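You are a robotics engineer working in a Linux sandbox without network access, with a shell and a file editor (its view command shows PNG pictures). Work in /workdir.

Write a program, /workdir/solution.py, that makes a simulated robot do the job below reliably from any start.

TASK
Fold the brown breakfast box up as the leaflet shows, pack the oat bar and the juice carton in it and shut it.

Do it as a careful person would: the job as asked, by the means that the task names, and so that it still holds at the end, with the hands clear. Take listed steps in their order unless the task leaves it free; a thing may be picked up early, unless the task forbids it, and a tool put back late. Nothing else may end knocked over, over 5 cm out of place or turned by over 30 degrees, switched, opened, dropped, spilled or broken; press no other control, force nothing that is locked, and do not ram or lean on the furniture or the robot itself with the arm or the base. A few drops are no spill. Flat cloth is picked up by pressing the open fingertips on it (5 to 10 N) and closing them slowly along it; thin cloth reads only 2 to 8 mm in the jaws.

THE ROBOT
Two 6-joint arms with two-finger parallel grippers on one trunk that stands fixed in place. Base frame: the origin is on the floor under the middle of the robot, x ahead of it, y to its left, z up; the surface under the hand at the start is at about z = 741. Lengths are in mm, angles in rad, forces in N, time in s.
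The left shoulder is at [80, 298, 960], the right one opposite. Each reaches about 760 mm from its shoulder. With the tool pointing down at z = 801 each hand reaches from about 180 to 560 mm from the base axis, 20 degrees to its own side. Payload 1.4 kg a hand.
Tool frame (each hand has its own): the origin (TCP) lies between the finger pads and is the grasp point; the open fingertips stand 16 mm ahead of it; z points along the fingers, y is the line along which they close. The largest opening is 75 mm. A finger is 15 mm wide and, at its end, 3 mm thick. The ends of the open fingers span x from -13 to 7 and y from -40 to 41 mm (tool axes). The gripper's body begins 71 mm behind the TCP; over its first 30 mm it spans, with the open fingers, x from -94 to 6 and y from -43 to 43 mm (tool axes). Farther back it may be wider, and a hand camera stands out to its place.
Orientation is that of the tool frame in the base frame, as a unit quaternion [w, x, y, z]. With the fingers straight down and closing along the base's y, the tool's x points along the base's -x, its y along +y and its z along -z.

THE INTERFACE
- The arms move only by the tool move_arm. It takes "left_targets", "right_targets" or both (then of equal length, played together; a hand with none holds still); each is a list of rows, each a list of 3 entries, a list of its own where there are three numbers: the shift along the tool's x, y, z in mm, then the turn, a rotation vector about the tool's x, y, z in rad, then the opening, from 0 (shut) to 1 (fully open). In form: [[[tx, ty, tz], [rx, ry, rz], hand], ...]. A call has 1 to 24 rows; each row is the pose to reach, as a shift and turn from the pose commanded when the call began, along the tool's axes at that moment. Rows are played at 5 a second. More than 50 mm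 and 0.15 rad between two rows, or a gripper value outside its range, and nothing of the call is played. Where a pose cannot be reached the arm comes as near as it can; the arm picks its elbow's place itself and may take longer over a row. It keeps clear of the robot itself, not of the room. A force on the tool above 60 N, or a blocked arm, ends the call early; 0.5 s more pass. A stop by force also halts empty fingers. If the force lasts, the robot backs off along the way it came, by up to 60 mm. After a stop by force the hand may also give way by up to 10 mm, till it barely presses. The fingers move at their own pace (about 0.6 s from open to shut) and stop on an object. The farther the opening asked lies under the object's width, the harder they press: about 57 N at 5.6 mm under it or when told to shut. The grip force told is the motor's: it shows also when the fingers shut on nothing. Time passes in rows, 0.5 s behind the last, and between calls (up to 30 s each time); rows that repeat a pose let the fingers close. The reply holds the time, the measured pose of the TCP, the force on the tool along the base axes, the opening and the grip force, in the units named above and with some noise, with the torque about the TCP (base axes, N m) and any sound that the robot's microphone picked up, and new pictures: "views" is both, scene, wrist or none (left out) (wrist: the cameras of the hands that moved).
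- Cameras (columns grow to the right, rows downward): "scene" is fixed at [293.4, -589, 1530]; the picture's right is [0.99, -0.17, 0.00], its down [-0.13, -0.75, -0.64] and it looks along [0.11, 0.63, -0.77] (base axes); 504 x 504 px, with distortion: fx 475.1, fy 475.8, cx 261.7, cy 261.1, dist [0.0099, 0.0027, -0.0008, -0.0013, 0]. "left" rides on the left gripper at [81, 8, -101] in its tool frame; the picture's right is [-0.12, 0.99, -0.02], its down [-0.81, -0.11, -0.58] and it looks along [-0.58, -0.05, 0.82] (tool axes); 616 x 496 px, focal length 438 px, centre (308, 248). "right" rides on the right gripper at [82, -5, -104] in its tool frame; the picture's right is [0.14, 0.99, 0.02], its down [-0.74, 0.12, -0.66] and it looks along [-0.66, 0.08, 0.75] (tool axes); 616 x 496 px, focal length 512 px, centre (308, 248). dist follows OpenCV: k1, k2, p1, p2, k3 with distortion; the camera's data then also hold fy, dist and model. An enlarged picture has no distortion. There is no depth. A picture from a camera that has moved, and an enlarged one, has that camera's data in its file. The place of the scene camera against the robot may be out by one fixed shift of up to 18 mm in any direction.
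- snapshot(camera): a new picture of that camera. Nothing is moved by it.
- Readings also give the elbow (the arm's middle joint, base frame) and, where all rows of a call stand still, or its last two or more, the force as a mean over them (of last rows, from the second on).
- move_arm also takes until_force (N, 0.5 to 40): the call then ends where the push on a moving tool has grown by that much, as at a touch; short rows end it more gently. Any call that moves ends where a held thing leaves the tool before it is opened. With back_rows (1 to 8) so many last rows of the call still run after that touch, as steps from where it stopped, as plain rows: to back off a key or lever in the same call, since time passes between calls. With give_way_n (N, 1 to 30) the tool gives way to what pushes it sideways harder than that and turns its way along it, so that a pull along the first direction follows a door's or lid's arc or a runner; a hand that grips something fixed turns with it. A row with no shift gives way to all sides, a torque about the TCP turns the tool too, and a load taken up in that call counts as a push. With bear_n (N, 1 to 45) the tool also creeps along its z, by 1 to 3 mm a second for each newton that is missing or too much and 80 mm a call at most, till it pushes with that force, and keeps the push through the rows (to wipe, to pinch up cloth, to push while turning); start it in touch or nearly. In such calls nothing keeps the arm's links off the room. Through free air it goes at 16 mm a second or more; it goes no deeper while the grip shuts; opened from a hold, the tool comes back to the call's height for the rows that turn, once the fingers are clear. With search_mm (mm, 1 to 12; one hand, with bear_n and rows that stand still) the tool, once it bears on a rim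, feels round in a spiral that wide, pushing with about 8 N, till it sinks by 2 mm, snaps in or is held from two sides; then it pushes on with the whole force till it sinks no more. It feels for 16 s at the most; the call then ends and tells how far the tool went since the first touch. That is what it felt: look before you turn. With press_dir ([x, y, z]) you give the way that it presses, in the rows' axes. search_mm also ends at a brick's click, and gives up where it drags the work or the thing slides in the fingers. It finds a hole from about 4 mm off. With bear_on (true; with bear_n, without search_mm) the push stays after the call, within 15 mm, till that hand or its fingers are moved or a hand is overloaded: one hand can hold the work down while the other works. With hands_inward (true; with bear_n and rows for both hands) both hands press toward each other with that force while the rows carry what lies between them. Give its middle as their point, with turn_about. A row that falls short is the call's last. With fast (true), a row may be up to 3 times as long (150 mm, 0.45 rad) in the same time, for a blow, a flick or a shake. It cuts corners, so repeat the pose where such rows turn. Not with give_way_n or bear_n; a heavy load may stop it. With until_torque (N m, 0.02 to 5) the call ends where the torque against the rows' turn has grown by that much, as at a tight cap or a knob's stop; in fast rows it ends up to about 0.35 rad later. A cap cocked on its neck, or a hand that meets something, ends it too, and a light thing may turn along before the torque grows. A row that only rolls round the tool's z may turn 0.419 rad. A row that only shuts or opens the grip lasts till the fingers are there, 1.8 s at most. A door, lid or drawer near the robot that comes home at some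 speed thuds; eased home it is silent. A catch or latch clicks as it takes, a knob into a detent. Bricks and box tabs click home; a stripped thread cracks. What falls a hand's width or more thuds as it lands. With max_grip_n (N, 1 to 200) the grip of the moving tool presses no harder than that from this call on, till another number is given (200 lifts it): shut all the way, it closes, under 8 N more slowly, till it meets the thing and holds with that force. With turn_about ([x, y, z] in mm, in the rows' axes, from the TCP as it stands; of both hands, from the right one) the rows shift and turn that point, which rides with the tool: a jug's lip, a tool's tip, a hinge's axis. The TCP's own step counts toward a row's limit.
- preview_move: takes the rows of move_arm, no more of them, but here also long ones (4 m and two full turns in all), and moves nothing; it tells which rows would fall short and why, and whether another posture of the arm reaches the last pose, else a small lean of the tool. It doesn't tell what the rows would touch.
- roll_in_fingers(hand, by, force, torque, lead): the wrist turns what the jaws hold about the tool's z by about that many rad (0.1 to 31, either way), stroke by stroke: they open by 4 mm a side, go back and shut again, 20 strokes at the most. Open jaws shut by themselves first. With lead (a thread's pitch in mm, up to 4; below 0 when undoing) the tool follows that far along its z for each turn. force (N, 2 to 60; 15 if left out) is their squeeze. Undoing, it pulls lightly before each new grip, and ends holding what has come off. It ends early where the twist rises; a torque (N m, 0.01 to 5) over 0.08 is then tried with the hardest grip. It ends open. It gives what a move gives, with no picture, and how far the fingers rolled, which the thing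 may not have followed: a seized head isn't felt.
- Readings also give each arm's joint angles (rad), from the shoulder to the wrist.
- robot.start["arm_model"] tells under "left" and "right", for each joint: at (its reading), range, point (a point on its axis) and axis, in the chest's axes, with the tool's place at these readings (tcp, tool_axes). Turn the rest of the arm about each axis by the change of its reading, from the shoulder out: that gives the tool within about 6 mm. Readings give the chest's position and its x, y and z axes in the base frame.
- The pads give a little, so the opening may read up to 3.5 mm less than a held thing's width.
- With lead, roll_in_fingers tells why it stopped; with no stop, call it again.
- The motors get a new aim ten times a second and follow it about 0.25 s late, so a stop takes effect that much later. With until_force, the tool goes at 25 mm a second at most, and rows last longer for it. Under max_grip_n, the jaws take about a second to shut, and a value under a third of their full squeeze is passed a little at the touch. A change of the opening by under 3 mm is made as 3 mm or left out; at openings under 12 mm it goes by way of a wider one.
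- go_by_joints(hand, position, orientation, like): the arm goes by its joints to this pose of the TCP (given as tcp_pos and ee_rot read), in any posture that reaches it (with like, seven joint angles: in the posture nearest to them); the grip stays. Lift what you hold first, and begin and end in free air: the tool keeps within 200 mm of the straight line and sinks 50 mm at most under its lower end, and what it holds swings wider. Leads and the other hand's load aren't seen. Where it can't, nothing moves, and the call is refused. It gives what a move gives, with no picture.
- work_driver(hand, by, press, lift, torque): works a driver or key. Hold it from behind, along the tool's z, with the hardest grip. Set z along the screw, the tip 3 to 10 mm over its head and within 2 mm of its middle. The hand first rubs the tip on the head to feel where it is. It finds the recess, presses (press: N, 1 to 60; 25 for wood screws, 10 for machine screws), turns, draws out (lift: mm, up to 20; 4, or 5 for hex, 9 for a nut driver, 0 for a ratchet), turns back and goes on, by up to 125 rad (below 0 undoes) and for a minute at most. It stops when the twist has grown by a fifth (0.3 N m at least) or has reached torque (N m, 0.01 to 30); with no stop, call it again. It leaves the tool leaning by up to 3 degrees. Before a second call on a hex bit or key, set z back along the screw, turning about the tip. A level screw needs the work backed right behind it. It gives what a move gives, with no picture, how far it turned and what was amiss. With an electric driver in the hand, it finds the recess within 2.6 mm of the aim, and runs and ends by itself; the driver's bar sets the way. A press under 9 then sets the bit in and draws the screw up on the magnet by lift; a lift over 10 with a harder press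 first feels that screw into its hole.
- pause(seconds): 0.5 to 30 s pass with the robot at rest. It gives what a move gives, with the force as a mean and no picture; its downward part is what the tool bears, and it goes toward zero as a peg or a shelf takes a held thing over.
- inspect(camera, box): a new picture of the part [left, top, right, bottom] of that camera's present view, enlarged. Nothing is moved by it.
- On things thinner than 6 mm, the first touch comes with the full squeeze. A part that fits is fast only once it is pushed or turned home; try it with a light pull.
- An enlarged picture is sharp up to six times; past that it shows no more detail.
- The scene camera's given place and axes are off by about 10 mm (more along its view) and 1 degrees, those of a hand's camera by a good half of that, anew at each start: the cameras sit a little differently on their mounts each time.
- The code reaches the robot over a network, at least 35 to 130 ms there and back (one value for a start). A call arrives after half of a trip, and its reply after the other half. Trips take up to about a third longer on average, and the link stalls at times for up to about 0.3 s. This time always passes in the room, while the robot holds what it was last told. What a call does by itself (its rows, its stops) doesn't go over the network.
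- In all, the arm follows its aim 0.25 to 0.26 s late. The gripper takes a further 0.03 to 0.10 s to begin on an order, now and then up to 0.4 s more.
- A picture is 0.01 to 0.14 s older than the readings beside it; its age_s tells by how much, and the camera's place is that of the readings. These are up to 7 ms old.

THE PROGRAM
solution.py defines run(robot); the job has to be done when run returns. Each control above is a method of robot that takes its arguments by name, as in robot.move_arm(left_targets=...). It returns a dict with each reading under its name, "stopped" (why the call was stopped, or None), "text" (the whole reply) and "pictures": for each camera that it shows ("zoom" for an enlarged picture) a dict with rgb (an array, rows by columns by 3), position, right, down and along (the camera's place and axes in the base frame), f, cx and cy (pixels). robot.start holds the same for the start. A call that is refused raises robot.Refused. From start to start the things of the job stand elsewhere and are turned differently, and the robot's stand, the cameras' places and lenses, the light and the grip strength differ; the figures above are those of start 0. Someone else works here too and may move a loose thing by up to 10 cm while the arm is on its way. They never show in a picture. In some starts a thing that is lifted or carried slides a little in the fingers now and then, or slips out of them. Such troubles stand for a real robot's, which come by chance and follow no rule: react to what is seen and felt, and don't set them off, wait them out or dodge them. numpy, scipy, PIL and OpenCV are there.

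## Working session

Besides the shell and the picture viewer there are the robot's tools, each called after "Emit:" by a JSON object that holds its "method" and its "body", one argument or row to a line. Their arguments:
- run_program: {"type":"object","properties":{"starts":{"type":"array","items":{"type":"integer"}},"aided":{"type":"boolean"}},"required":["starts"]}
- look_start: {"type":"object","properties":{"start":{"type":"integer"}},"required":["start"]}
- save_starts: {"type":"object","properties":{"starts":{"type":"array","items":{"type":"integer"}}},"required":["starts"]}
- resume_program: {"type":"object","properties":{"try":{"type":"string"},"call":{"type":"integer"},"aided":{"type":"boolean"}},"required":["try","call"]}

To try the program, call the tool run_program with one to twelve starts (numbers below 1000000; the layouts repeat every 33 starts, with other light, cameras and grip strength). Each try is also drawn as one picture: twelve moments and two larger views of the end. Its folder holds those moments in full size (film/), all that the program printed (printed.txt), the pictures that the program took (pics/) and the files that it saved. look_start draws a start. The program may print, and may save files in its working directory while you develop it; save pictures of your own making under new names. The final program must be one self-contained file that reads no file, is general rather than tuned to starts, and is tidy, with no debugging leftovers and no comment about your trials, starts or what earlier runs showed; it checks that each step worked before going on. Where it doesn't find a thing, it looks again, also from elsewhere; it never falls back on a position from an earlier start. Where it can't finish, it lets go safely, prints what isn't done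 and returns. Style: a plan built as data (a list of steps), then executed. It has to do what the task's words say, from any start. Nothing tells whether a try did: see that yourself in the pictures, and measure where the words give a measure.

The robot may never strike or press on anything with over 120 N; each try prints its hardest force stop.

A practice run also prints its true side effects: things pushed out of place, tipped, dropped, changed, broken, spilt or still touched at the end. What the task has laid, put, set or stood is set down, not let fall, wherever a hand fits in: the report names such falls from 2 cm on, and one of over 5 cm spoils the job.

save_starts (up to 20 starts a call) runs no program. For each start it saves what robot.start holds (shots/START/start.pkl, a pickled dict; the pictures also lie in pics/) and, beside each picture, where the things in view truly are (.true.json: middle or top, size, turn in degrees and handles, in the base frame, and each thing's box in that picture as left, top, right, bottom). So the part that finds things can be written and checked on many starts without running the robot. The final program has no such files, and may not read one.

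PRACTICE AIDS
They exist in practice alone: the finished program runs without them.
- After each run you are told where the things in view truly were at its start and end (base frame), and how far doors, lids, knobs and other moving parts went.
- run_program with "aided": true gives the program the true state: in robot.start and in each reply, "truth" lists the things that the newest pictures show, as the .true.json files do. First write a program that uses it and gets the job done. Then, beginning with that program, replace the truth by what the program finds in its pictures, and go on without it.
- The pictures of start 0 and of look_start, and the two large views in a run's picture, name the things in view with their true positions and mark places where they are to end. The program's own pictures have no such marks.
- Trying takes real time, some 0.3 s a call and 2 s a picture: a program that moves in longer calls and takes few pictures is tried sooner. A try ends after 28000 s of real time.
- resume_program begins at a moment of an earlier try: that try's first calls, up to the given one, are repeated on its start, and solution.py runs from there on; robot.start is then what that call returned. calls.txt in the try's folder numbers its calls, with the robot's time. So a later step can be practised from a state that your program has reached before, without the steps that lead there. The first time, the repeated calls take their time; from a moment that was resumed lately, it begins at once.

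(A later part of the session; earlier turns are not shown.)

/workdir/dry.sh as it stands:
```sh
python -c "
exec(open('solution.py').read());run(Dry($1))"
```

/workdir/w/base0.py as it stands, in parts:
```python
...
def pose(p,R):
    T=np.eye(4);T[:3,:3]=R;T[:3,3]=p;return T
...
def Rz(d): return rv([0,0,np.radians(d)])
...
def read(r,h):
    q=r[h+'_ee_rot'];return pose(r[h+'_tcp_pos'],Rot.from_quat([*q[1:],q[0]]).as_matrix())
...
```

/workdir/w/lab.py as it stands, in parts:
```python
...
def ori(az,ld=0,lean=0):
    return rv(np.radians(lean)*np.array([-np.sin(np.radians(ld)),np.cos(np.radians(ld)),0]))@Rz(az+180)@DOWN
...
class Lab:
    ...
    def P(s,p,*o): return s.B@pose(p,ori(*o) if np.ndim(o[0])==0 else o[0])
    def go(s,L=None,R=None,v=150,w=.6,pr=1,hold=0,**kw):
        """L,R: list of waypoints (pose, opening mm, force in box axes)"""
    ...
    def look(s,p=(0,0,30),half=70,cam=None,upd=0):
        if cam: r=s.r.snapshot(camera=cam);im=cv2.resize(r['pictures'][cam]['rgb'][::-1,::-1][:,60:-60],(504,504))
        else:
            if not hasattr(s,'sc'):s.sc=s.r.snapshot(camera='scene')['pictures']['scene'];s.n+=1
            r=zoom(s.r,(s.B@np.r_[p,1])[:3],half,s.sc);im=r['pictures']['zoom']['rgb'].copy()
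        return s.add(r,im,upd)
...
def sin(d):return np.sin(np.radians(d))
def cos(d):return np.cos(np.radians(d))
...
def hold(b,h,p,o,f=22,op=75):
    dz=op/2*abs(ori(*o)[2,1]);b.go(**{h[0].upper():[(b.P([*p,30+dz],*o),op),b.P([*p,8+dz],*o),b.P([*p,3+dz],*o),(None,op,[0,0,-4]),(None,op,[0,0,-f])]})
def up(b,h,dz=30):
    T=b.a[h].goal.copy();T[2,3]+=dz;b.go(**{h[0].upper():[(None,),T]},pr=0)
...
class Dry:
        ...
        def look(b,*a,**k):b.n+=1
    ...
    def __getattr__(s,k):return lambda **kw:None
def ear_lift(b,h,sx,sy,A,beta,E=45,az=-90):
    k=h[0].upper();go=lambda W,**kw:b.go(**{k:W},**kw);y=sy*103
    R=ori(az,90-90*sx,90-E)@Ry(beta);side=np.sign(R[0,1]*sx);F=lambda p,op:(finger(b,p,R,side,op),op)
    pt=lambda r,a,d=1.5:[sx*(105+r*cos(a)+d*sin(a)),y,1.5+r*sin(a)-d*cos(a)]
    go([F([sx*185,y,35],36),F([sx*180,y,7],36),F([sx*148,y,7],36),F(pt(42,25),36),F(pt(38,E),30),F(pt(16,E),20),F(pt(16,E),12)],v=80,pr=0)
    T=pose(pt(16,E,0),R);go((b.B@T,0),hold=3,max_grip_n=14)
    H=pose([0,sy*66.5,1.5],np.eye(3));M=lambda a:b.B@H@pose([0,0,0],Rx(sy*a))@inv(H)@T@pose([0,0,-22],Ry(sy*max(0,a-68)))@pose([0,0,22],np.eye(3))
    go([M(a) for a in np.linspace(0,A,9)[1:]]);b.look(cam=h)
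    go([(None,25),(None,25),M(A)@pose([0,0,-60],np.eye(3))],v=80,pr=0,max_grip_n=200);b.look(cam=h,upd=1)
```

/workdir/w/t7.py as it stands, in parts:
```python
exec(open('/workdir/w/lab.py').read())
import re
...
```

View /workdir/start0/pics/000_scene.png

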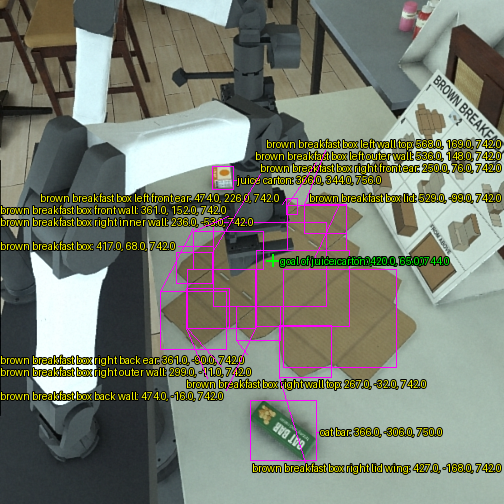

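View /workdir/w/blank.png

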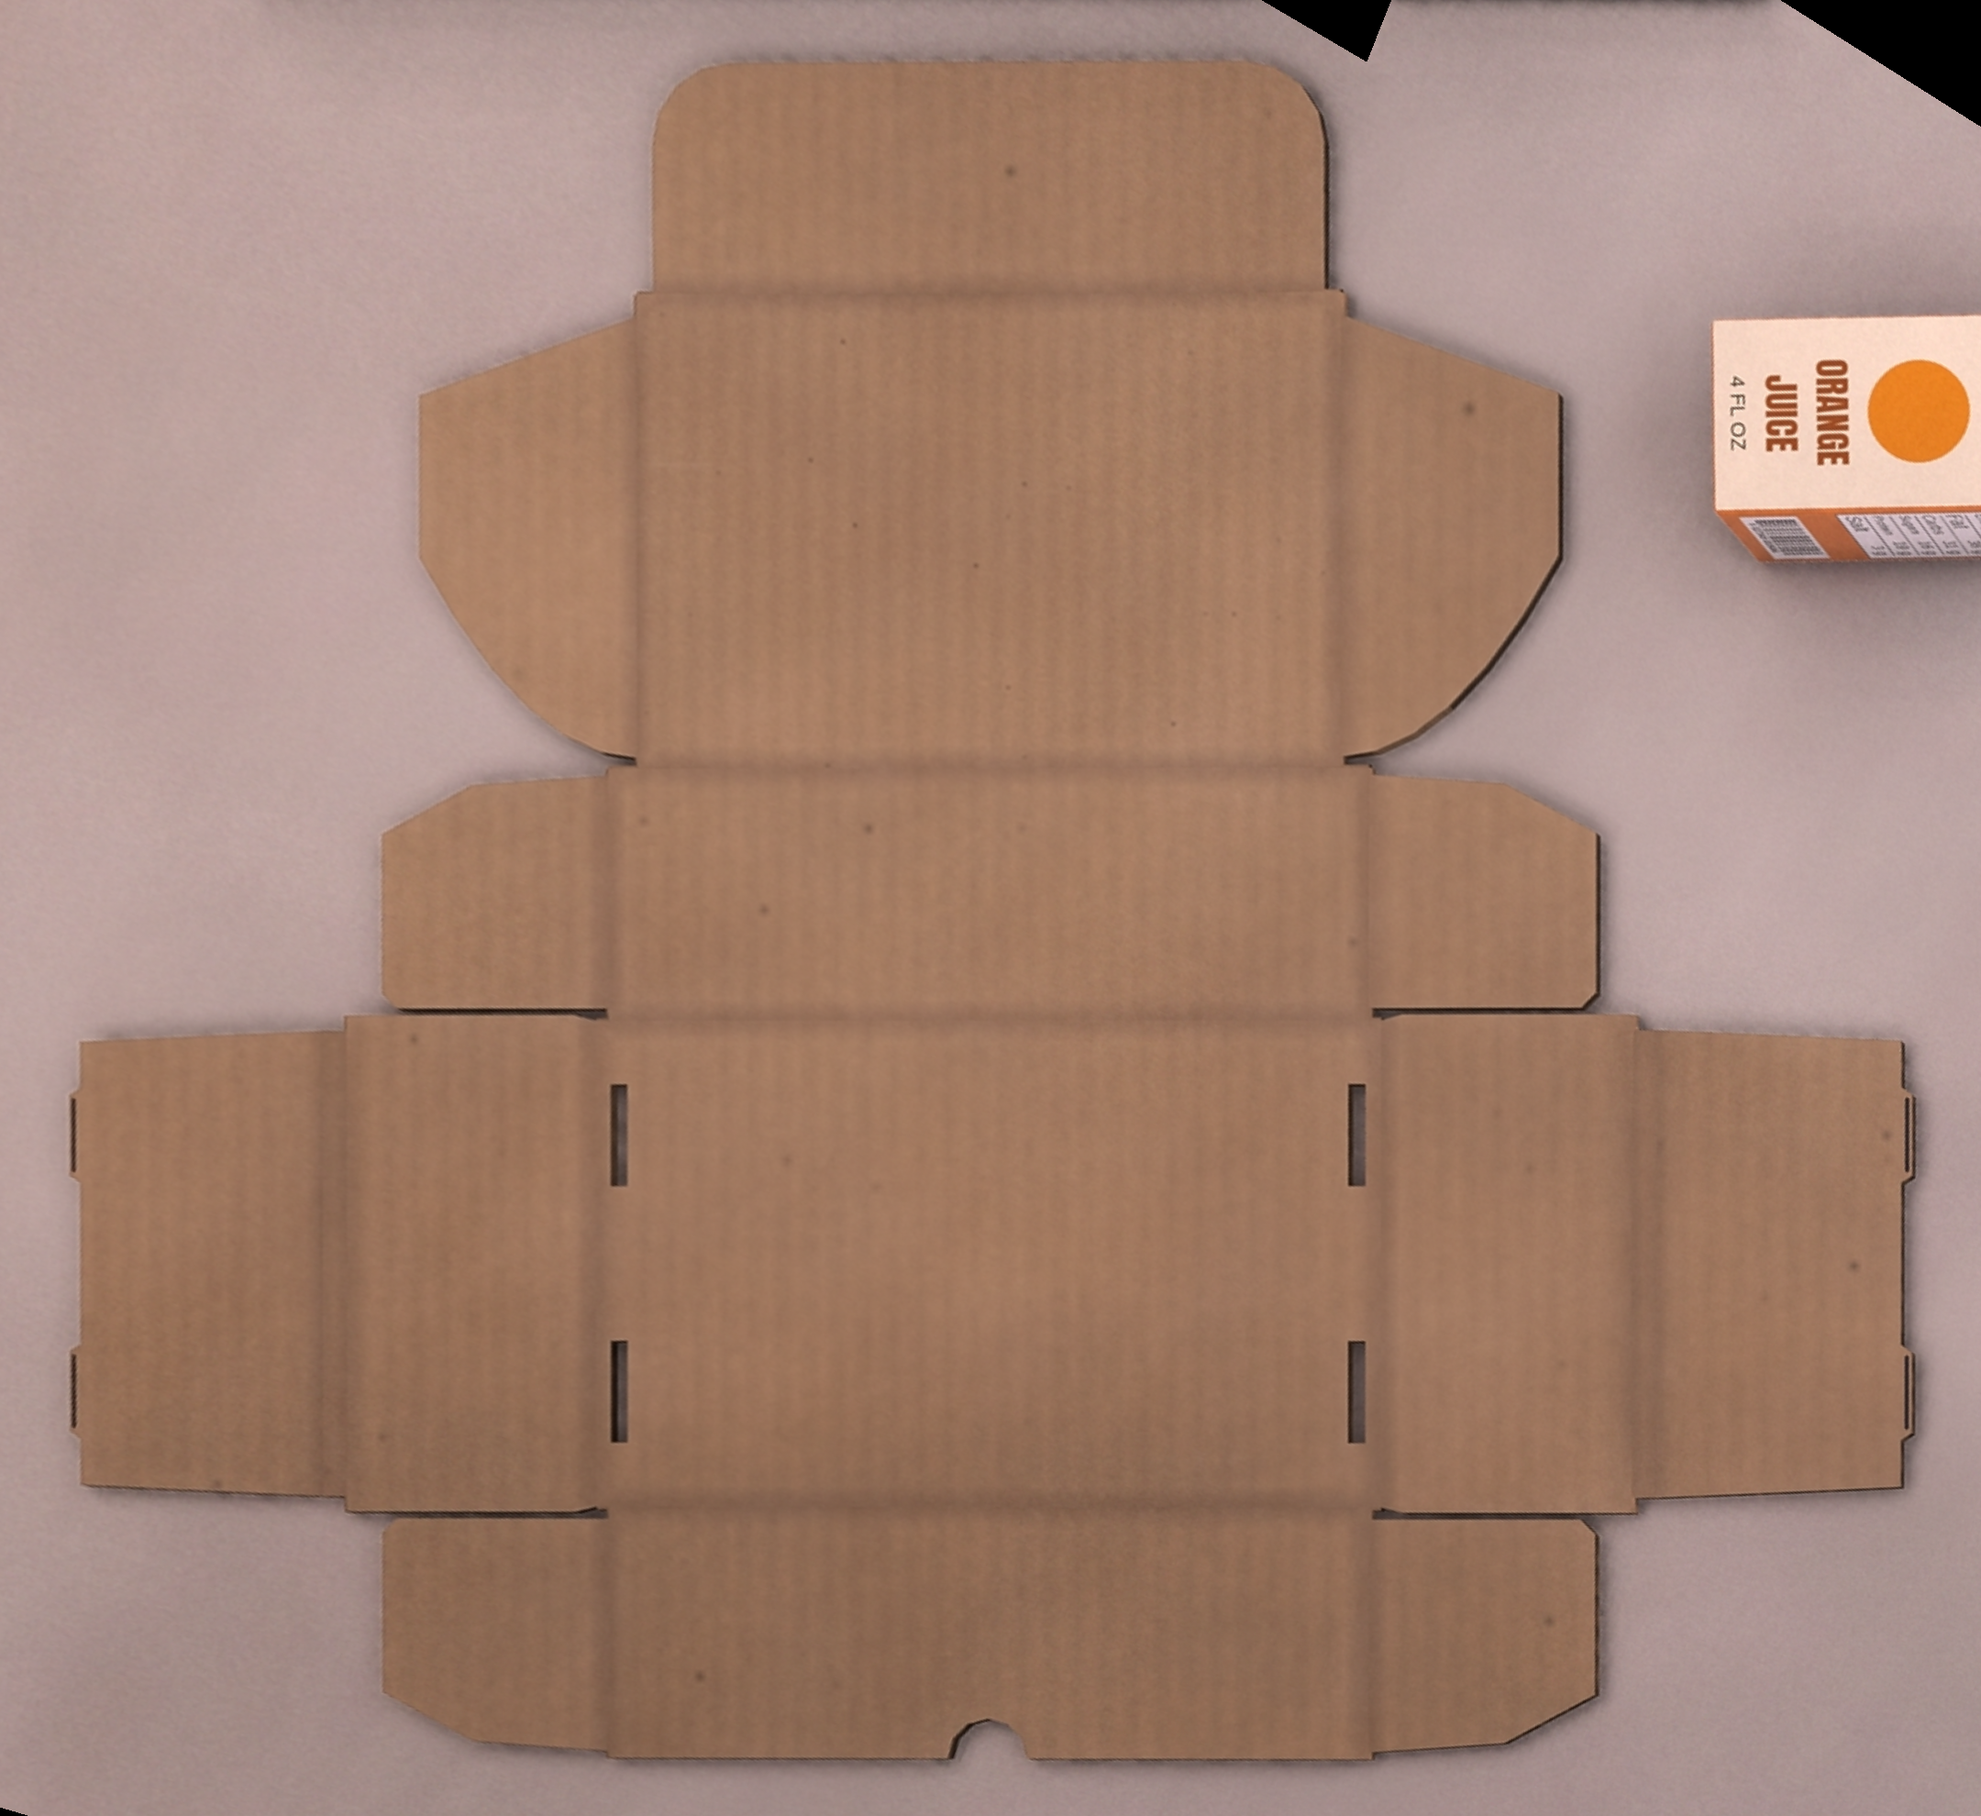

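View /workdir/w/m.png

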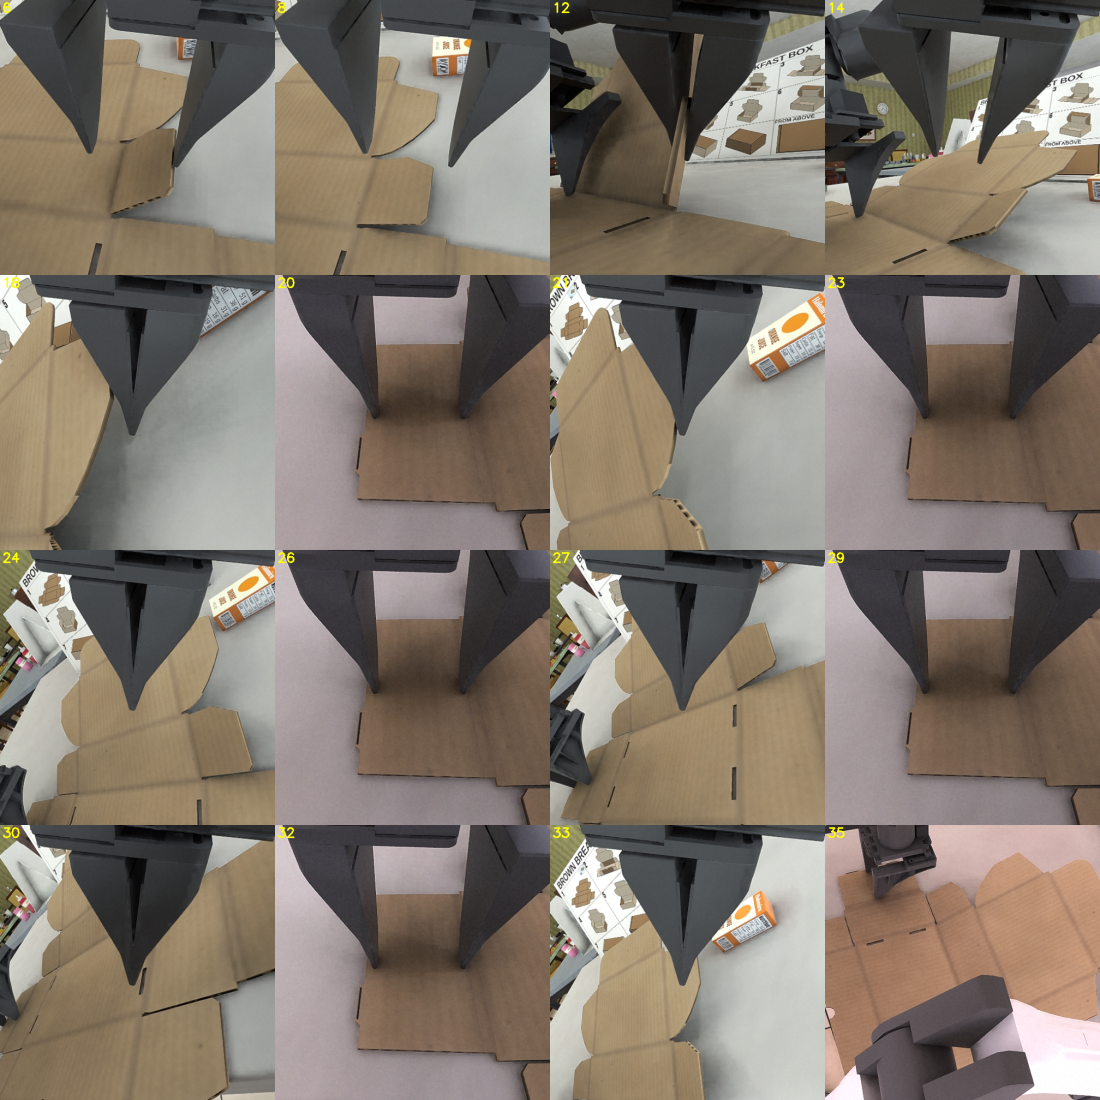

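```bash
cd /workdir && cat w/top.py; ls runs; ls runs/024_start6; cat runs/024_start6/printed.txt | tail -50; cat shots/0/pics/000_scene.true.json | head -c 3000
```

```text
exec(open('/workdir/w/base0.py').read());exec(open('/workdir/w/vis0.py').read())
import json,glob,sys
ims=[]
for n in map(int,sys.argv[1:]):
    s=pickle.load(open(f'shots/{n}/start.pkl','rb'));th={}
    for f in glob.glob(f'shots/{n}/pics/*.true.json'):
        for t in json.load(open(f))['things']:th[t['name']]=t
    b=th['brown breakfast box'];z=b['centre'][2];B=pose(b['centre'],Rz(b['yaw']))
    k=3.2;v,u=np.mgrid[:330,:440];P=np.stack([1056-v*k,704-u*k,0*u+z],-1).reshape(-1,3)
    p=s['pictures']['scene'];uv=proj(p,cam(p),P).reshape(330,440,2).astype('f');im=cv2.remap(p['rgb'],uv,None,1)
    f=lambda Q:np.round(np.c_[(704-Q[:,1])/k,(1056-Q[:,0])/k]).astype('int32')
    cv2.polylines(im,[f(OUT@B[:2,:2].T+B[:2,3])],1,(255,255,0))
    for nm in('oat bar','juice carton'):
        if nm in th:t=th[nm];cv2.polylines(im,[f((np.array([[1,1],[1,-1],[-1,-1],[-1,1]])*t['size'][:2]/2)@Rz(t['yaw'])[:2,:2].T+t['centre'][:2])],1,(255,0,255))
    for q in f(np.array([[60,300],[60,-300],[400,0]])):cv2.circle(im,tuple(q),4,(255,0,0),-1)
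    cv2.putText(im,f"{n} {b['centre'][:2]} {b['yaw']}",(4,16),0,.5,(0,255,255),1);ims.append(im)
cv2.imwrite('w/m.png',np.vstack([np.hstack(ims[i:i+4]) for i in range(0,len(ims),4)])[...,::-1])
002_start3
003_start6
004_start6
005_start6
006_start6
007_start6
008_start6
009_start6
010_start6
011_start6
012_start6
013_start6
014_start6
015_start6
016_start6
017_start6
018_start6
019_start6
020_start6
021_start6
022_start6
023_start6
024_start6
calls.txt
film
film.png
pics
printed.txt
solution.py
state.pkl
resumed (np.float64(0.49999999999994316), '/workdir/runs/019_start6/state.pkl')
1 l [-40.  15.   3.] err [-3.5 -8.7 -2.3] f [ -1.3   0.1 -16.6] op 74.8
flick right [167.  96.   0.] [array([4.6, 3.1]), array([-4.4,  1.3]), array([-22.4,  47.4])]
   # 6  box [-0.  -0.1  0. ] -0.1 t0 rbe=45
   # 8  box [-0.  -0.1  0. ] -0.1 t0 rbe=18
10 r [116.3 103.   12.8] err [ 1.3  1.6 -0.9] f [-0.7 -0.5 -0.8] op 2.4
11 r [116.3  68.4  39.7] err [ 0.9 -3.6 -2.5] f [-0.8  0.9 -0.4] op 2.4
   # 12  box [0. 0. 0.] 0.0 t0 bw=68 rbe=45
   # 14  box [0. 0. 0.] 0.0 t0 bw=24 rbe=23
16 l [-216.    0.    3.] err [-2.7 -7.9 -1.5] f [ -0.1   0.8 -17.4] op 54.0
17 r [128.  199.4  24.2] err [ 7.6 -3.9 -4. ] f [-2.5  0.6 -1.2] op 0.0
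   # 18  box [-0.4  0.5  1. ] 0.3 t1 bw=22
19 r [128.  156.3 100.8] err [ 3.8  0.7 -2.8] f [-1.  -0.  -0.1] op 0.0
   # 20  box [-1.4  0.5 20. ] 0.3 t8 bw=33 lfe=3 liw=2 low=4 lwt=2 rlw=4
   # 21  box [-1.4  0.5 20. ] 0.3 t8
22 r [128.   70.5 135. ] err [ 3.1 -2.6 -1.8] f [-1.1  0.7  0. ] op 0.0
   # 23  box [0.1 0.5 0. ] 0.2 t0 bw=22 liw=0 low=0 lwt=-0 rlw=1
   # 24  box [0.1 0.5 0. ] 0.2 t0
25 r [128.  -17.2 106. ] err [ 1.8 -5.7 -3.7] f [-0.6  1.   0.2] op 0.0
   # 26  box [0.1 0.5 0. ] 0.2 t0
   # 27  box [0.  0.5 0. ] 0.2 t0
   CLEAR 28 arm 296 [25, 28] body -3
   !! 28 ["right hand out of reach, approached as far as the arm can: row 5 (row 5: the arm would meet the robot's body; short by 7.0 mm and 0.0 rad)"] None
28 r [128.  -64.7  32. ] err [ 1.8 -3.5  4.1] f [-2.8  1.7 -2.3] op 0.0
   # 29  box [0.  0.5 0. ] 0.2 t0
   # 30  box [0.  0.5 0. ] 0.2 t0
   CLEAR 31 arm 293 [10, 28] body 14
31 r [220.  116.4 125.5] err [0.9 2.1 3.2] f [-0.3 -0.1 -0.4] op 0.0
   # 32  box [0.  0.5 0. ] 0.2 t0
   # 33  box [0.1 0.5 0. ] 0.2 t0
   # 35  box [-0. -0.  0.] -0.0 t0
{"time_s": 0.0, "things": [{"name": "brown breakfast box", "centre": [417.0, 68.0, 742.0], "size": [216.0, 133.0, 3.0], "yaw": -146.0, "tilt": 0, "foot_top_z": [741.0, 744.0], "box": [213, 222, 326, 306]}, {"name": "oat bar", "centre": [366.0, -306.0, 750.0], "size": [111.0, 38.0, 19.0], "yaw": 132.0, "tilt": 0, "foot_top_z": [741.0, 760.0], "box": [250, 400, 316, 460]}, {"name": "brown breakfast box inside", "top": [420.0, 65.0, 744.0], "size": [172.0, 106.0], "yaw": -146.0}, {"name": "juice carton", "centre": [366.0, 344.0, 756.0], "size": [48.0, 82.0, 30.0], "yaw": 84.0, "tilt": 0, "foot_top_z": [741.0, 771.0], "box": [212, 166, 233, 189]}, {"name": "brown breakfast box right back ear", "centre": [361.0, -90.0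, 742.0], "handles": [[338.0, -100.0, 742.0]], "moves": "turns", "axis": [-0.56, 0.83, 0.0], "pivot": [387.0, -75.0, 742.0], "now": 0.0, "shut_open": [90.0, 0.0], "box": [236, 306, 280, 340]}, {"name": "brown breakfast box right outer wall", "centre": [299.0, -11.0, 742.0], "moves": "turns", "axis": [-0.56, 0.83, 0.0], "pivot": [327.0, 8.0, 742.0], "now": 0.0, "shut_open": [90.0, 0.0], "box": [187, 269, 255, 328]}, {"name": "brown breakfast box right wall top", "centre": [267.0, -32.0, 742.0], "moves": "turns", "axis": [-0.56, 0.83, 0.0], "pivot": [270.0, -30.0, 742.0], "now": 0.0, "shut_open": [90.0, 0.0], "box": [186, 288, 229, 328]}, {"name": "brown breakfast box right inner wall", "centre": [236.0, -53.0, 742.0], "handles": [[214.0, -68.0, 742.0]], "moves": "turns", "axis": [-0.56, 0.83, 0.0], "pivot": [264.0, -34.0, 742.0], "now": 0.0, "shut_open": [90.0, 0.0], "box": [160, 291, 226, 349]}, {"name": "brown breakfast box front wall", "centre": [361.0, 152.0, 742.0], "moves": "turns", "axis": [0.83, 0.56, 0.0], "pivot": [380.0, 123.0, 742.0], "now": 0.0, "shut_open": [90.0, 0.0], "box": [193, 231, 263, 269]}, {"name": "brown breakfast box left front ear", "centre": [474.0, 226.0, 742.0], "handles": [[497.0, 236.0, 742.0]], "moves": "turns", "axis": [0.56, -0.83, 0.0], "pivot": [448.0, 211.0, 742.0], "now": -0.0, "shut_open": [90.0, 0.0], "box": [286, 198, 297, 214]}, {"name": "brown breakfast box right lid wing", "centre": [427.0, -168.0, 742.0], "handles": [[413.0, -194.0, 742.0]], "moves": "turns", "axis": [-0.56, 0.83, 0.0], "pivot": [447.0, -151.0, 742.0], "now": 0.0, "shut_open": [90.0, 0.0], "box": [279, 325, 331, 377]}, {"name": "brown breakfast box back wall", "centre": [474.0, -16.0, 742.0], "moves": "turns", "axis": [-0.83, -0.56, 0.0], "pivot": [454.0, 13.0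, 742.0], "now": -0.0, "shut_open": [90.0, 0.0], "box": [256, 250, 349, 326]}, {"name": "brown breakfast box right front ear", "centre": [250.0, 76.0, 742.0], "handles": [[232.0, 59.0, 742.0]], "moves": "turns", "axis": [-0.56, 0.83, 0.0], "pivot": [274.0, 94.0, 742.0], "now": -0.0, "shut_open": [90.0, 0.0], "box": [176, 252, 212, 283]}, {"name": "brown breakfast box left outer wall", "centre": [536.0, 148.0, 742.0], "moves": "turns", "axis": [0.56, -0.83, 0.0], "pivot": [
```

```bash
cd /workdir && python - <<'E'
s=open('w/lab.py').read()
s=s.replace("def ear_lift(b,h,sx,sy,A,beta,E=45,az=-90):","def ear_lift(b,h,sx,sy,A,beta,E=45,az=-90,to=None):")
s=s.replace("""    go([M(a) for a in np.linspace(0,A,9)[1:]]);b.look(cam=h)
""","""    go([M(a) for a in np.linspace(0,A,9)[1:]]);b.look(cam=h)
    if to is not None:b.B=pose([*to,b.B[2,3]],Rz(-90));go(M(A),v=60);b.look(cam=h)
""")
open('w/lab.py','w').write(s)
E
cat > solution.py <<'E'
exec(open('/workdir/w/lab.py').read())
def run(robot):
    b=Lab(robot);P=b.P
    up(b,'left');b.go(L=P([-230,60,80],-90,0,0))
    ear_lift(b,'right',1,1,92,22,to=(430,0))
    hold(b,'left',(-216,0),(270,0,0),op=54)
    pt=lambda A,X=78,r=100:P([X,66.5+r*cos(A)+4*sin(A),r*sin(A)-4*cos(A)],ori(-90,0,np.interp(A,[20,40,120,170],[66,70,62,50])))
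    b.go(R=[(P([220,100,70],-90,-20,60),0),pt(35,220),pt(20,190),pt(20)]);b.look(cam='right')
    for A in (50,90,130,168):
        b.go(R=[pt(A-25),pt(A-12),pt(A)]);b.look(cam='right')
    b.go(R=[pt(A) for A in (150,130,110,90,70,55)]+[pt(55,220)]);b.look(cam='left');b.look(cam='right',upd=1);b.look((0,60,80),100)
E
sh dry.sh "'024',20" 2>&1 | tail
```

```text
Traceback (most recent call last):
  File "<string>", line 2, in <module>
    exec(open('solution.py').read());run(Dry('024',20))
                                     ~~~^^^^^^^^^^^^^^^
  File "<string>", line 8, in run
  File "<string>", line 81, in go
  File "<string>", line 24, in solve
RuntimeError: unreachable right [ 568.  -220.   790.6]
```

```bash
cd /workdir && sed -i 's/to=(430,0)/to=(360,0)/' solution.py && sh dry.sh "'024',20" 2>&1 | tail
```

```text
(no output)
```

Emit:
{"method": "resume_program", "body": {
  "try": "024_start6",
  "call": 20,
  "aided": true
}}

```text
start 6: the program ran to its end; ended at 70 s after 26 calls; force stops 0; side effects: togo right back ear is still touched; picture: runs/025_start6/film.png
truly, at the start (base frame, mm): brown breakfast box middle [405.0, 51.0, 734.0], turned -86.0 degrees; oat bar middle [398.0, 422.0, 742.0], turned -111.0 degrees; brown breakfast box inside top [409.0, 51.0, 735.0], turned -86.0 degrees; juice carton middle [639.0, -189.0, 748.0], turned -176.0 degrees; brown breakfast box left front ear middle [297.0, 179.0, 734.0], turned to -0.0 degrees (shut 90.0, open 0.0); brown breakfast box left outer wall middle [396.0, 194.0, 734.0], turned to 0.0 degrees (shut 90.0, open 0.0); brown breakfast box left wall top middle [393.0, 231.0, 734.0], turned to 0.0 degrees (shut 90.0, open 0.0); brown breakfast box left inner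 wall middle [391.0, 269.0, 734.0], turned to 0.0 degrees (shut 90.0, open 0.0); brown breakfast box front wall middle [304.0, 45.0, 734.0], turned to 0.0 degrees (shut 90.0, open 0.0); brown breakfast box left back ear middle [496.0, 192.0, 734.0], turned to 0.0 degrees (shut 90.0, open 0.0); brown breakfast box back wall middle [506.0, 57.0, 734.0], turned to -0.0 degrees (shut 90.0, open 0.0); brown breakfast box right inner wall middle [418.0, -167.0, 734.0], turned to 0.0 degrees (shut 90.0, open 0.0); brown breakfast box right front ear middle [314.0, -90.0, 734.0], turned to -0.0 degrees (shut 90.0, open 0.0); brown breakfast box right outer wall middle [414.0, -92.0, 734.0], turned to 0.0 degrees (shut 90.0, open 0.0); brown breakfast box right wall top middle [416.0, -130.0, 734.0], turned to 0.0 degrees (shut 90.0, open 0.0); brown breakfast box left lid wing middle [598.0, 186.0, 734.0], turned to 0.0 degrees (shut 90.0, open 0.0)
truly, at the end (base frame, mm): brown breakfast box middle [333.0, -97.0, 794.0], turned -97.0 degrees; brown breakfast box inside top [337.0, -97.0, 795.0], turned -97.0 degrees; juice carton middle [639.0, -189.0, 748.0], turned -176.0 degrees; brown breakfast box right back ear middle [416.0, -239.0, 824.0], turned to 0.3 degrees (shut 90.0, open 0.0); brown breakfast box right lid wing middle [518.0, -239.0, 824.0], turned to 1.3 degrees (shut 90.0, open 0.0); brown breakfast box left inner wall middle [360.0, 114.0, 747.0], turned to 2.1 degrees (shut 90.0, open 0.0); brown breakfast box right outer wall middle [317.0, -233.0, 836.0], turned to 0.1 degrees (shut 90.0, open 0.0); brown breakfast box right wall top middle [313.0, -269.0, 847.0], turned to 0.0 degrees (shut 90.0, open 0.0); brown breakfast box right inner wall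 middle [309.0, -304.0, 858.0], turned to 0.0 degrees (shut 90.0, open 0.0); brown breakfast box left wall top middle [355.0, 77.0, 750.0], turned to 2.2 degrees (shut 90.0, open 0.0); brown breakfast box back wall middle [432.0, -111.0, 785.0], turned to 11.5 degrees (shut 90.0, open 0.0); brown breakfast box left front ear middle [251.0, 48.0, 774.0], turned to 5.4 degrees (shut 90.0, open 0.0); brown breakfast box left outer wall middle [350.0, 40.0, 756.0], turned to 7.3 degrees (shut 90.0, open 0.0); brown breakfast box lid middle [531.0, -122.0, 788.0], turned to -0.3 degrees (shut 90.0, open 0.0); brown breakfast box right front ear middle [221.0, -209.0, 850.0], turned to 0.5 degrees (shut 90.0, open 0.0); brown breakfast box left back ear middle [446.0, 17.0, 746.0], turned to 1.3 degrees (shut 90.0, open 0.0)
truly, parts that move: brown breakfast box left front ear turns from 90 (shut) to 0 (open) degrees: -0 at the start, -0 to 7.7 on the way, 5.4 at the end; brown breakfast box left outer wall turns from 90 (shut) to 0 (open) degrees: 0 at the start, 0 to 9 on the way, 7.3 at the end; brown breakfast box left wall top turns from 90 (shut) to 0 (open) degrees: 0 at the start, 0 to 3.5 on the way, 2.2 at the end; brown breakfast box left inner wall turns from 90 (shut) to 0 (open) degrees: 0 at the start, 0 to 2.2 on the way, 2.1 at the end; brown breakfast box front wall turns from 90 (shut) to 0 (open) degrees: 0 at the start, 0 to 0 on the way, 0 at the end; brown breakfast box left back ear turns from 90 (shut) to 0 (open) degrees: 0 at the start, 0 to 7.4 on the way, 1.3 at the end; brown breakfast box back wall turns from 90 (shut) to 0 (open) degrees: -0 at the start, -0.9 to 57.8 on the way, 11.5 at the end; brown breakfast box right inner wall turns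 from 90 (shut) to 0 (open) degrees: 0 at the start, -0.1 to 0 on the way, 0 at the end
resumed (np.float64(0.7999999999999545), '/workdir/runs/024_start6/state.pkl')
2 l [-230.   60.   80.] err [-0.2  0.1 -1.8] f [-0.2 -0.2  2.5] op 75.1
4 r [116.3 103.   12.8] err [-7.3  1.7 11. ] f [ 0.5 -0.9 -3.2] op 2.4
5 r [119.9  50.6  29.9] err [-14.2  -0.2  13.1] f [ -8.4  12.  -18.7] op 10.3
   # 6  box [-20.2 -12.2   0. ] 3.5 t0 bw=58 llw=-5 rbe=55
7 r [119.9  50.6  29.9] err [-16.2   0.1  11.9] f [-1.7  5.9 -8.9] op 11.9
   # 8  box [-19.  -23.7   0. ] 7.8 t0
   # 10  box [ 13.3 -64.3  17. ] -3.4 t6 bw=29 l=-2 llw=-1 low=3 rbe=43
11 l [-216.   -0.    3.] err [-3.5 -7.1 -1.3] f [  0.2   0.7 -17.9] op 53.7
12 r [ 78.  161.8  30.4] err [42.5 47.5 -1.5] f [-15.6  -3.3  -1.6] op 3.2
   # 13  box [ 0.7 96.4  1. ] 5.5 t1 bw=9 l=4 low=1 rbe=33 rlw=3
14 r [ 78.  133.8  74. ] err [ 42.5  61.5 -15.3] f [-13.4  -8.5   0.7] op 2.4
   # 15  box [-0.6 86.6 16. ] 3.3 t7 bw=12 l=0 lbe=3 lfe=3 low=5 rbe=25 rlw=1
16 r [ 78.   70.5 100. ] err [ 44.2  84.8 -10.4] f [-16.1 -10.7  -2.3] op 2.2
   # 17  box [-4.8 63.9 31. ] -2.8 t14 lbe=7 lfe=8 low=9 lwt=3
18 r [78.   5.3 79.2] err [ 55.5 113.4 -18. ] f [-21.2 -12.4  -2.5] op 2.4
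   # 19  box [ 1.2 48.2 11. ] -7.6 t6 bw=17 lbe=5 lfe=6 low=6 lwt=1 rbe=42
   CLEAR 20 arm 240 [25, 28] body -16
   !! 20 ["right hand out of reach, approached as far as the arm can: row 2 (row 2: the arm would meet the robot's body; short by 14.0 mm and 0.035 rad)"] None
20 r [ 78.  -30.5  24.7] err [ 56.8 133.7  15.8] f [-47.    4.5 -34. ] op 2.4
   # 21  box [ 1.  41.8  0. ] -9.7 t0 bw=20 lbe=1 lfe=1 low=-0 rbe=51
   CLEAR 22 arm 241 [25, 28] body -3
22 r [220.  127.1  79.6] err [ 6.5 17.9 10.3] f [-4.6 -0.5 -7.8] op 2.2
   # 23  box [81.5 45.  59. ] -4.1 t19 bw=12 lfe=5 liw=2 low=7 rbe=1
   # 24  box [82.  42.5 60. ] -3.9 t19
   # 26  box [ 0.1 -0.5 60. ] 0.2 t19
```

View /workdir/w/m.png

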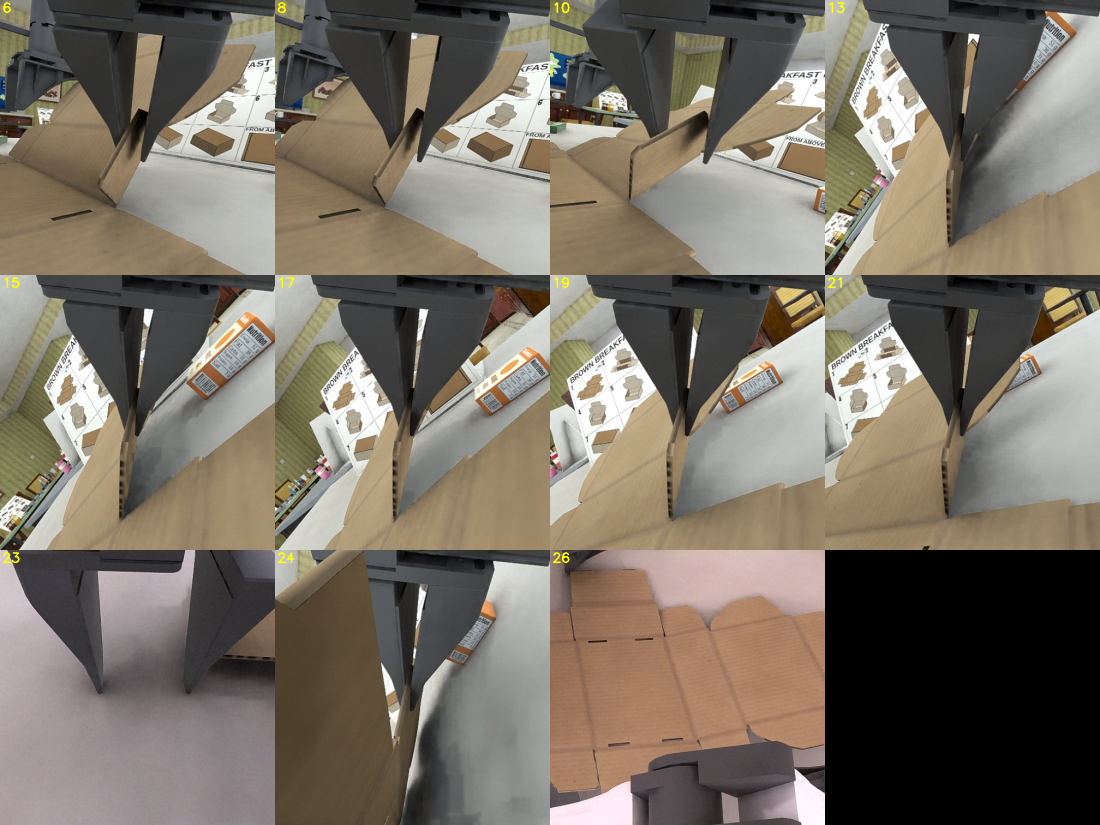

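```bash
cd /workdir && python - <<'E'
s=open('w/lab.py').read()
i=s.index("    go([M(a) for a in np.linspace(0,A,9)")
s=s[:i]+'''    o='left' if h=='right' else 'right';up(b,o);b.go(**{o[0].upper():b.P([-230*sx,30,80],-90,0,0)},pr=0)
    go([M(a) for a in np.linspace(0,A,9)[1:]]);b.look(cam=h)
    if to is not None:b.B=pose([*to,b.B[2,3]],Rz(-90));go(M(A),v=60)
    go([M(a) for a in np.linspace(A,A*.42,5)[1:]]);b.look(cam=h)
    go([(None,25),(None,25),M(A*.42)@pose([0,0,-70],np.eye(3))],v=80,pr=0,max_grip_n=200);b.look(cam=h,upd=1)
'''
open('w/lab.py','w').write(s)
E
sed -i "/up(b,'left');b.go(L=P(\[-230/d" solution.py; sed -i 's/(P(\[220,100,70\],-90,-20,60),0),pt(35,220)/P([220,100,70],-90,-20,60),(pt(35,220),0)/' solution.py; sh dry.sh "'024',20" 2>&1 | tail -4
```

```text
(no output)
```

Emit:
{"method": "resume_program", "body": {
  "try": "024_start6",
  "call": 20,
  "aided": true
}}

```text
start 6: the program crashed; ended at 59 s after 12 calls; force stops 0; side effects: togo left inner is still touched; picture: runs/026_start6/film.png
truly, at the start (base frame, mm): brown breakfast box middle [405.0, 51.0, 734.0], turned -86.0 degrees; oat bar middle [398.0, 422.0, 742.0], turned -111.0 degrees; brown breakfast box inside top [409.0, 51.0, 735.0], turned -86.0 degrees; juice carton middle [639.0, -189.0, 748.0], turned -176.0 degrees; brown breakfast box left front ear middle [297.0, 179.0, 734.0], turned to -0.0 degrees (shut 90.0, open 0.0); brown breakfast box left outer wall middle [396.0, 194.0, 734.0], turned to 0.0 degrees (shut 90.0, open 0.0); brown breakfast box left wall top middle [393.0, 231.0, 734.0], turned to 0.0 degrees (shut 90.0, open 0.0); brown breakfast box left inner wall middle [391.0, 269.0, 734.0], turned to 0.0 degrees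 (shut 90.0, open 0.0); brown breakfast box front wall middle [304.0, 45.0, 734.0], turned to 0.0 degrees (shut 90.0, open 0.0); brown breakfast box left back ear middle [496.0, 192.0, 734.0], turned to 0.0 degrees (shut 90.0, open 0.0); brown breakfast box back wall middle [506.0, 57.0, 734.0], turned to -0.0 degrees (shut 90.0, open 0.0); brown breakfast box right inner wall middle [418.0, -167.0, 734.0], turned to 0.0 degrees (shut 90.0, open 0.0); brown breakfast box right front ear middle [314.0, -90.0, 734.0], turned to -0.0 degrees (shut 90.0, open 0.0); brown breakfast box right outer wall middle [414.0, -92.0, 734.0], turned to 0.0 degrees (shut 90.0, open 0.0); brown breakfast box right wall top middle [416.0, -130.0, 734.0], turned to 0.0 degrees (shut 90.0, open 0.0); brown breakfast box left lid wing middle [598.0, 186.0, 734.0], turned to 0.0 degrees (shut 90.0, open 0.0)
truly, at the end (base frame, mm): brown breakfast box middle [332.0, -11.0, 734.0], turned -86.0 degrees; oat bar middle [398.0, 422.0, 742.0], turned -111.0 degrees; brown breakfast box inside top [336.0, -11.0, 736.0], turned -86.0 degrees; juice carton middle [639.0, -189.0, 748.0], turned -176.0 degrees; brown breakfast box left inner wall middle [318.0, 207.0, 734.0], turned to 0.2 degrees (shut 90.0, open 0.0); brown breakfast box left wall top middle [320.0, 169.0, 734.0], turned to -0.2 degrees (shut 90.0, open 0.0); brown breakfast box right back ear middle [431.0, -136.0, 762.0], turned to 29.5 degrees (shut 90.0, open 0.0); brown breakfast box left outer wall middle [323.0, 132.0, 734.0], turned to -0.0 degrees (shut 90.0, open 0.0); brown breakfast box right lid wing middle [528.0, -121.0, 792.0], turned to 0.0 degrees (shut 90.0, open 0.0); brown breakfast box left front ear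 middle [224.0, 117.0, 735.0], turned to 0.8 degrees (shut 90.0, open 0.0); brown breakfast box right wall top middle [344.0, -191.0, 734.0], turned to 0.0 degrees (shut 90.0, open 0.0); brown breakfast box left back ear middle [419.0, 130.0, 749.0], turned to 0.0 degrees (shut 90.0, open 0.0); brown breakfast box right outer wall middle [342.0, -154.0, 734.0], turned to 0.0 degrees (shut 90.0, open 0.0); brown breakfast box right inner wall middle [347.0, -229.0, 734.0], turned to 0.0 degrees (shut 90.0, open 0.0); brown breakfast box back wall middle [430.0, -4.0, 749.0], turned to 26.1 degrees (shut 90.0, open 0.0); brown breakfast box lid middle [519.0, 2.0, 792.0], turned to -1.2 degrees (shut 90.0, open 0.0)
truly, parts that move: brown breakfast box left front ear turns from 90 (shut) to 0 (open) degrees: -0 at the start, -0 to 0.8 on the way, 0.8 at the end; brown breakfast box left outer wall turns from 90 (shut) to 0 (open) degrees: 0 at the start, 0 to 1.1 on the way, -0 at the end; brown breakfast box left wall top turns from 90 (shut) to 0 (open) degrees: 0 at the start, -0.2 to 0 on the way, -0.2 at the end; brown breakfast box left inner wall turns from 90 (shut) to 0 (open) degrees: 0 at the start, 0 to 0.2 on the way, 0.2 at the end; brown breakfast box front wall turns from 90 (shut) to 0 (open) degrees: 0 at the start, 0 to 0 on the way, 0 at the end; brown breakfast box left back ear turns from 90 (shut) to 0 (open) degrees: 0 at the start, 0 to 0 on the way, 0 at the end; brown breakfast box back wall turns from 90 (shut) to 0 (open) degrees: -0 at the start, -0 to 61.9 on the way, 26.1 at the end; brown breakfast box right inner wall turns from 90 (shut) to 0 (open) degrees: 0 at the start, 0 to 0 on the way, 0 at the end
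resumed (np.float64(0.7999999999999545), '/workdir/runs/024_start6/state.pkl')
2 r [116.3 103.   12.8] err [ 1.1  0.8 -1.9] f [-0.4 -0.7 -0.2] op 2.7
5 r [119.9  50.6  29.9] err [-9.2  5.3 10.3] f [ -4.4   6.3 -10.7] op 10.0
   # 6  box [ -1.3 -18.8   2. ] 2.9 t1 bw=62 l=-2 llw=-2 rbe=57
7 r [119.9  50.6  29.9] err [-8.2 -0.7  6. ] f [-2.9  5.6 -8.7] op 10.8
8 r [116.3  87.9  33.1] err [-0.4 -1.3 -1.6] f [ 0.1 -0.3 -0.2] op 2.7
   # 9  box [ 14.  -20.2   1. ] 7.7 t1 bw=31 rbe=48
   # 11  box [ 11.1 -27.6   0. ] 3.9 t0 bw=26 rbe=30
12 l [-216.    0.    3.] err [-7.  -5.3 -0.9] f [  0.7   0.5 -19.5] op 53.7
Traceback (most recent call last):
  File "solution.py", line 7, in run
    b.go(R=[P([220,100,70],-90,-20,60),(pt(35,220),0),pt(20,190),pt(20)]);b.look(cam='right')
    ~~~~^^^^^^^^^^^^^^^^^^^^^^^^^^^^^^^^^^^^^^^^^^^^^^^^^^^^^^^^^^^^^^^^^
  File "<string>", line 81, in go
  File "<string>", line 26, in solve
RuntimeError: limit right [ 497.8 -220.3  786.6] [-0.2  1.6  0.5  1.7  0.4 -0.6]
```

View /workdir/w/m.png

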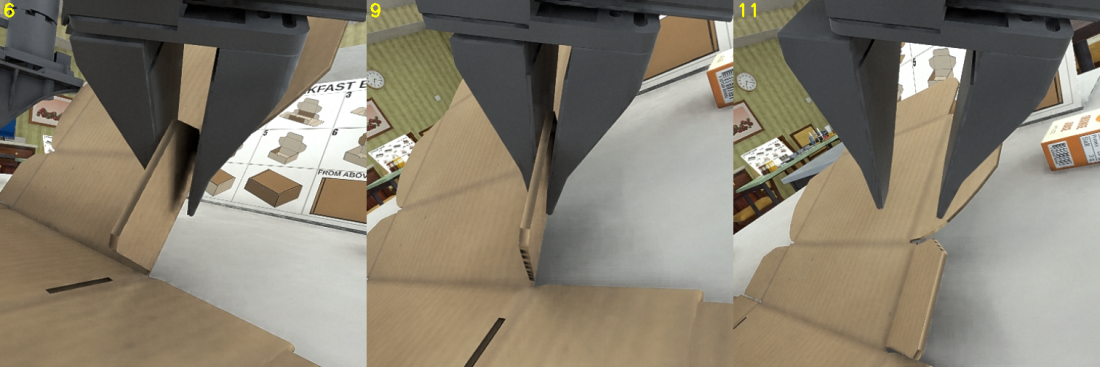

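```bash
cd /workdir && sed -i 's/hold=3,max_grip_n=14/hold=3,max_grip_n=200/' w/lab.py && cat > solution.py <<'E'
exec(open('/workdir/w/lab.py').read())
def back_push(b,A0,A1):
    P=b.P
    pt=lambda A,X=80,r=105:P([X,66.5+r*cos(A)+4*sin(A),r*sin(A)-4*cos(A)],Rz(np.interp(A,[20,90],[-20,0]))@ori(-90,0,np.interp(A,[20,40,120,170],[68,70,62,50])))
    b.go(R=[P([230,90,70],-90,-20,55),(pt(A0,215),0),pt(A0-9,185),pt(A0-9,130)],pr=0);b.look(cam='right')
    b.go(R=[pt(A0,105),pt(A0+15,85)]);b.look(cam='right')
    S=np.linspace(A0+15,A1,4)
    for a,c in zip(S,S[1:]):
        b.go(R=[pt(A) for A in np.linspace(a,c,4)[1:]]);b.look(cam='right')
    E=A1*.55-20
    b.go(R=[pt(A) for A in np.linspace(A1,E,7)[1:]]+[pt(E,220)],pr=0);b.look(cam='right',upd=1)
def run(robot):
    b=Lab(robot);P=b.P
    ear_lift(b,'right',1,1,68,22,to=(355,0))
    hold(b,'left',(-65,-30),(180,225,25),op=40)
    back_push(b,24,110)
    up(b,'left');hold(b,'left',(-216,0),(270,0,0),op=54)
    back_push(b,50,168);b.look(cam='left');b.look((0,60,80),100)
E
sh dry.sh "'024',20" 2>&1 | tail -4
```

```text
(no output)
```

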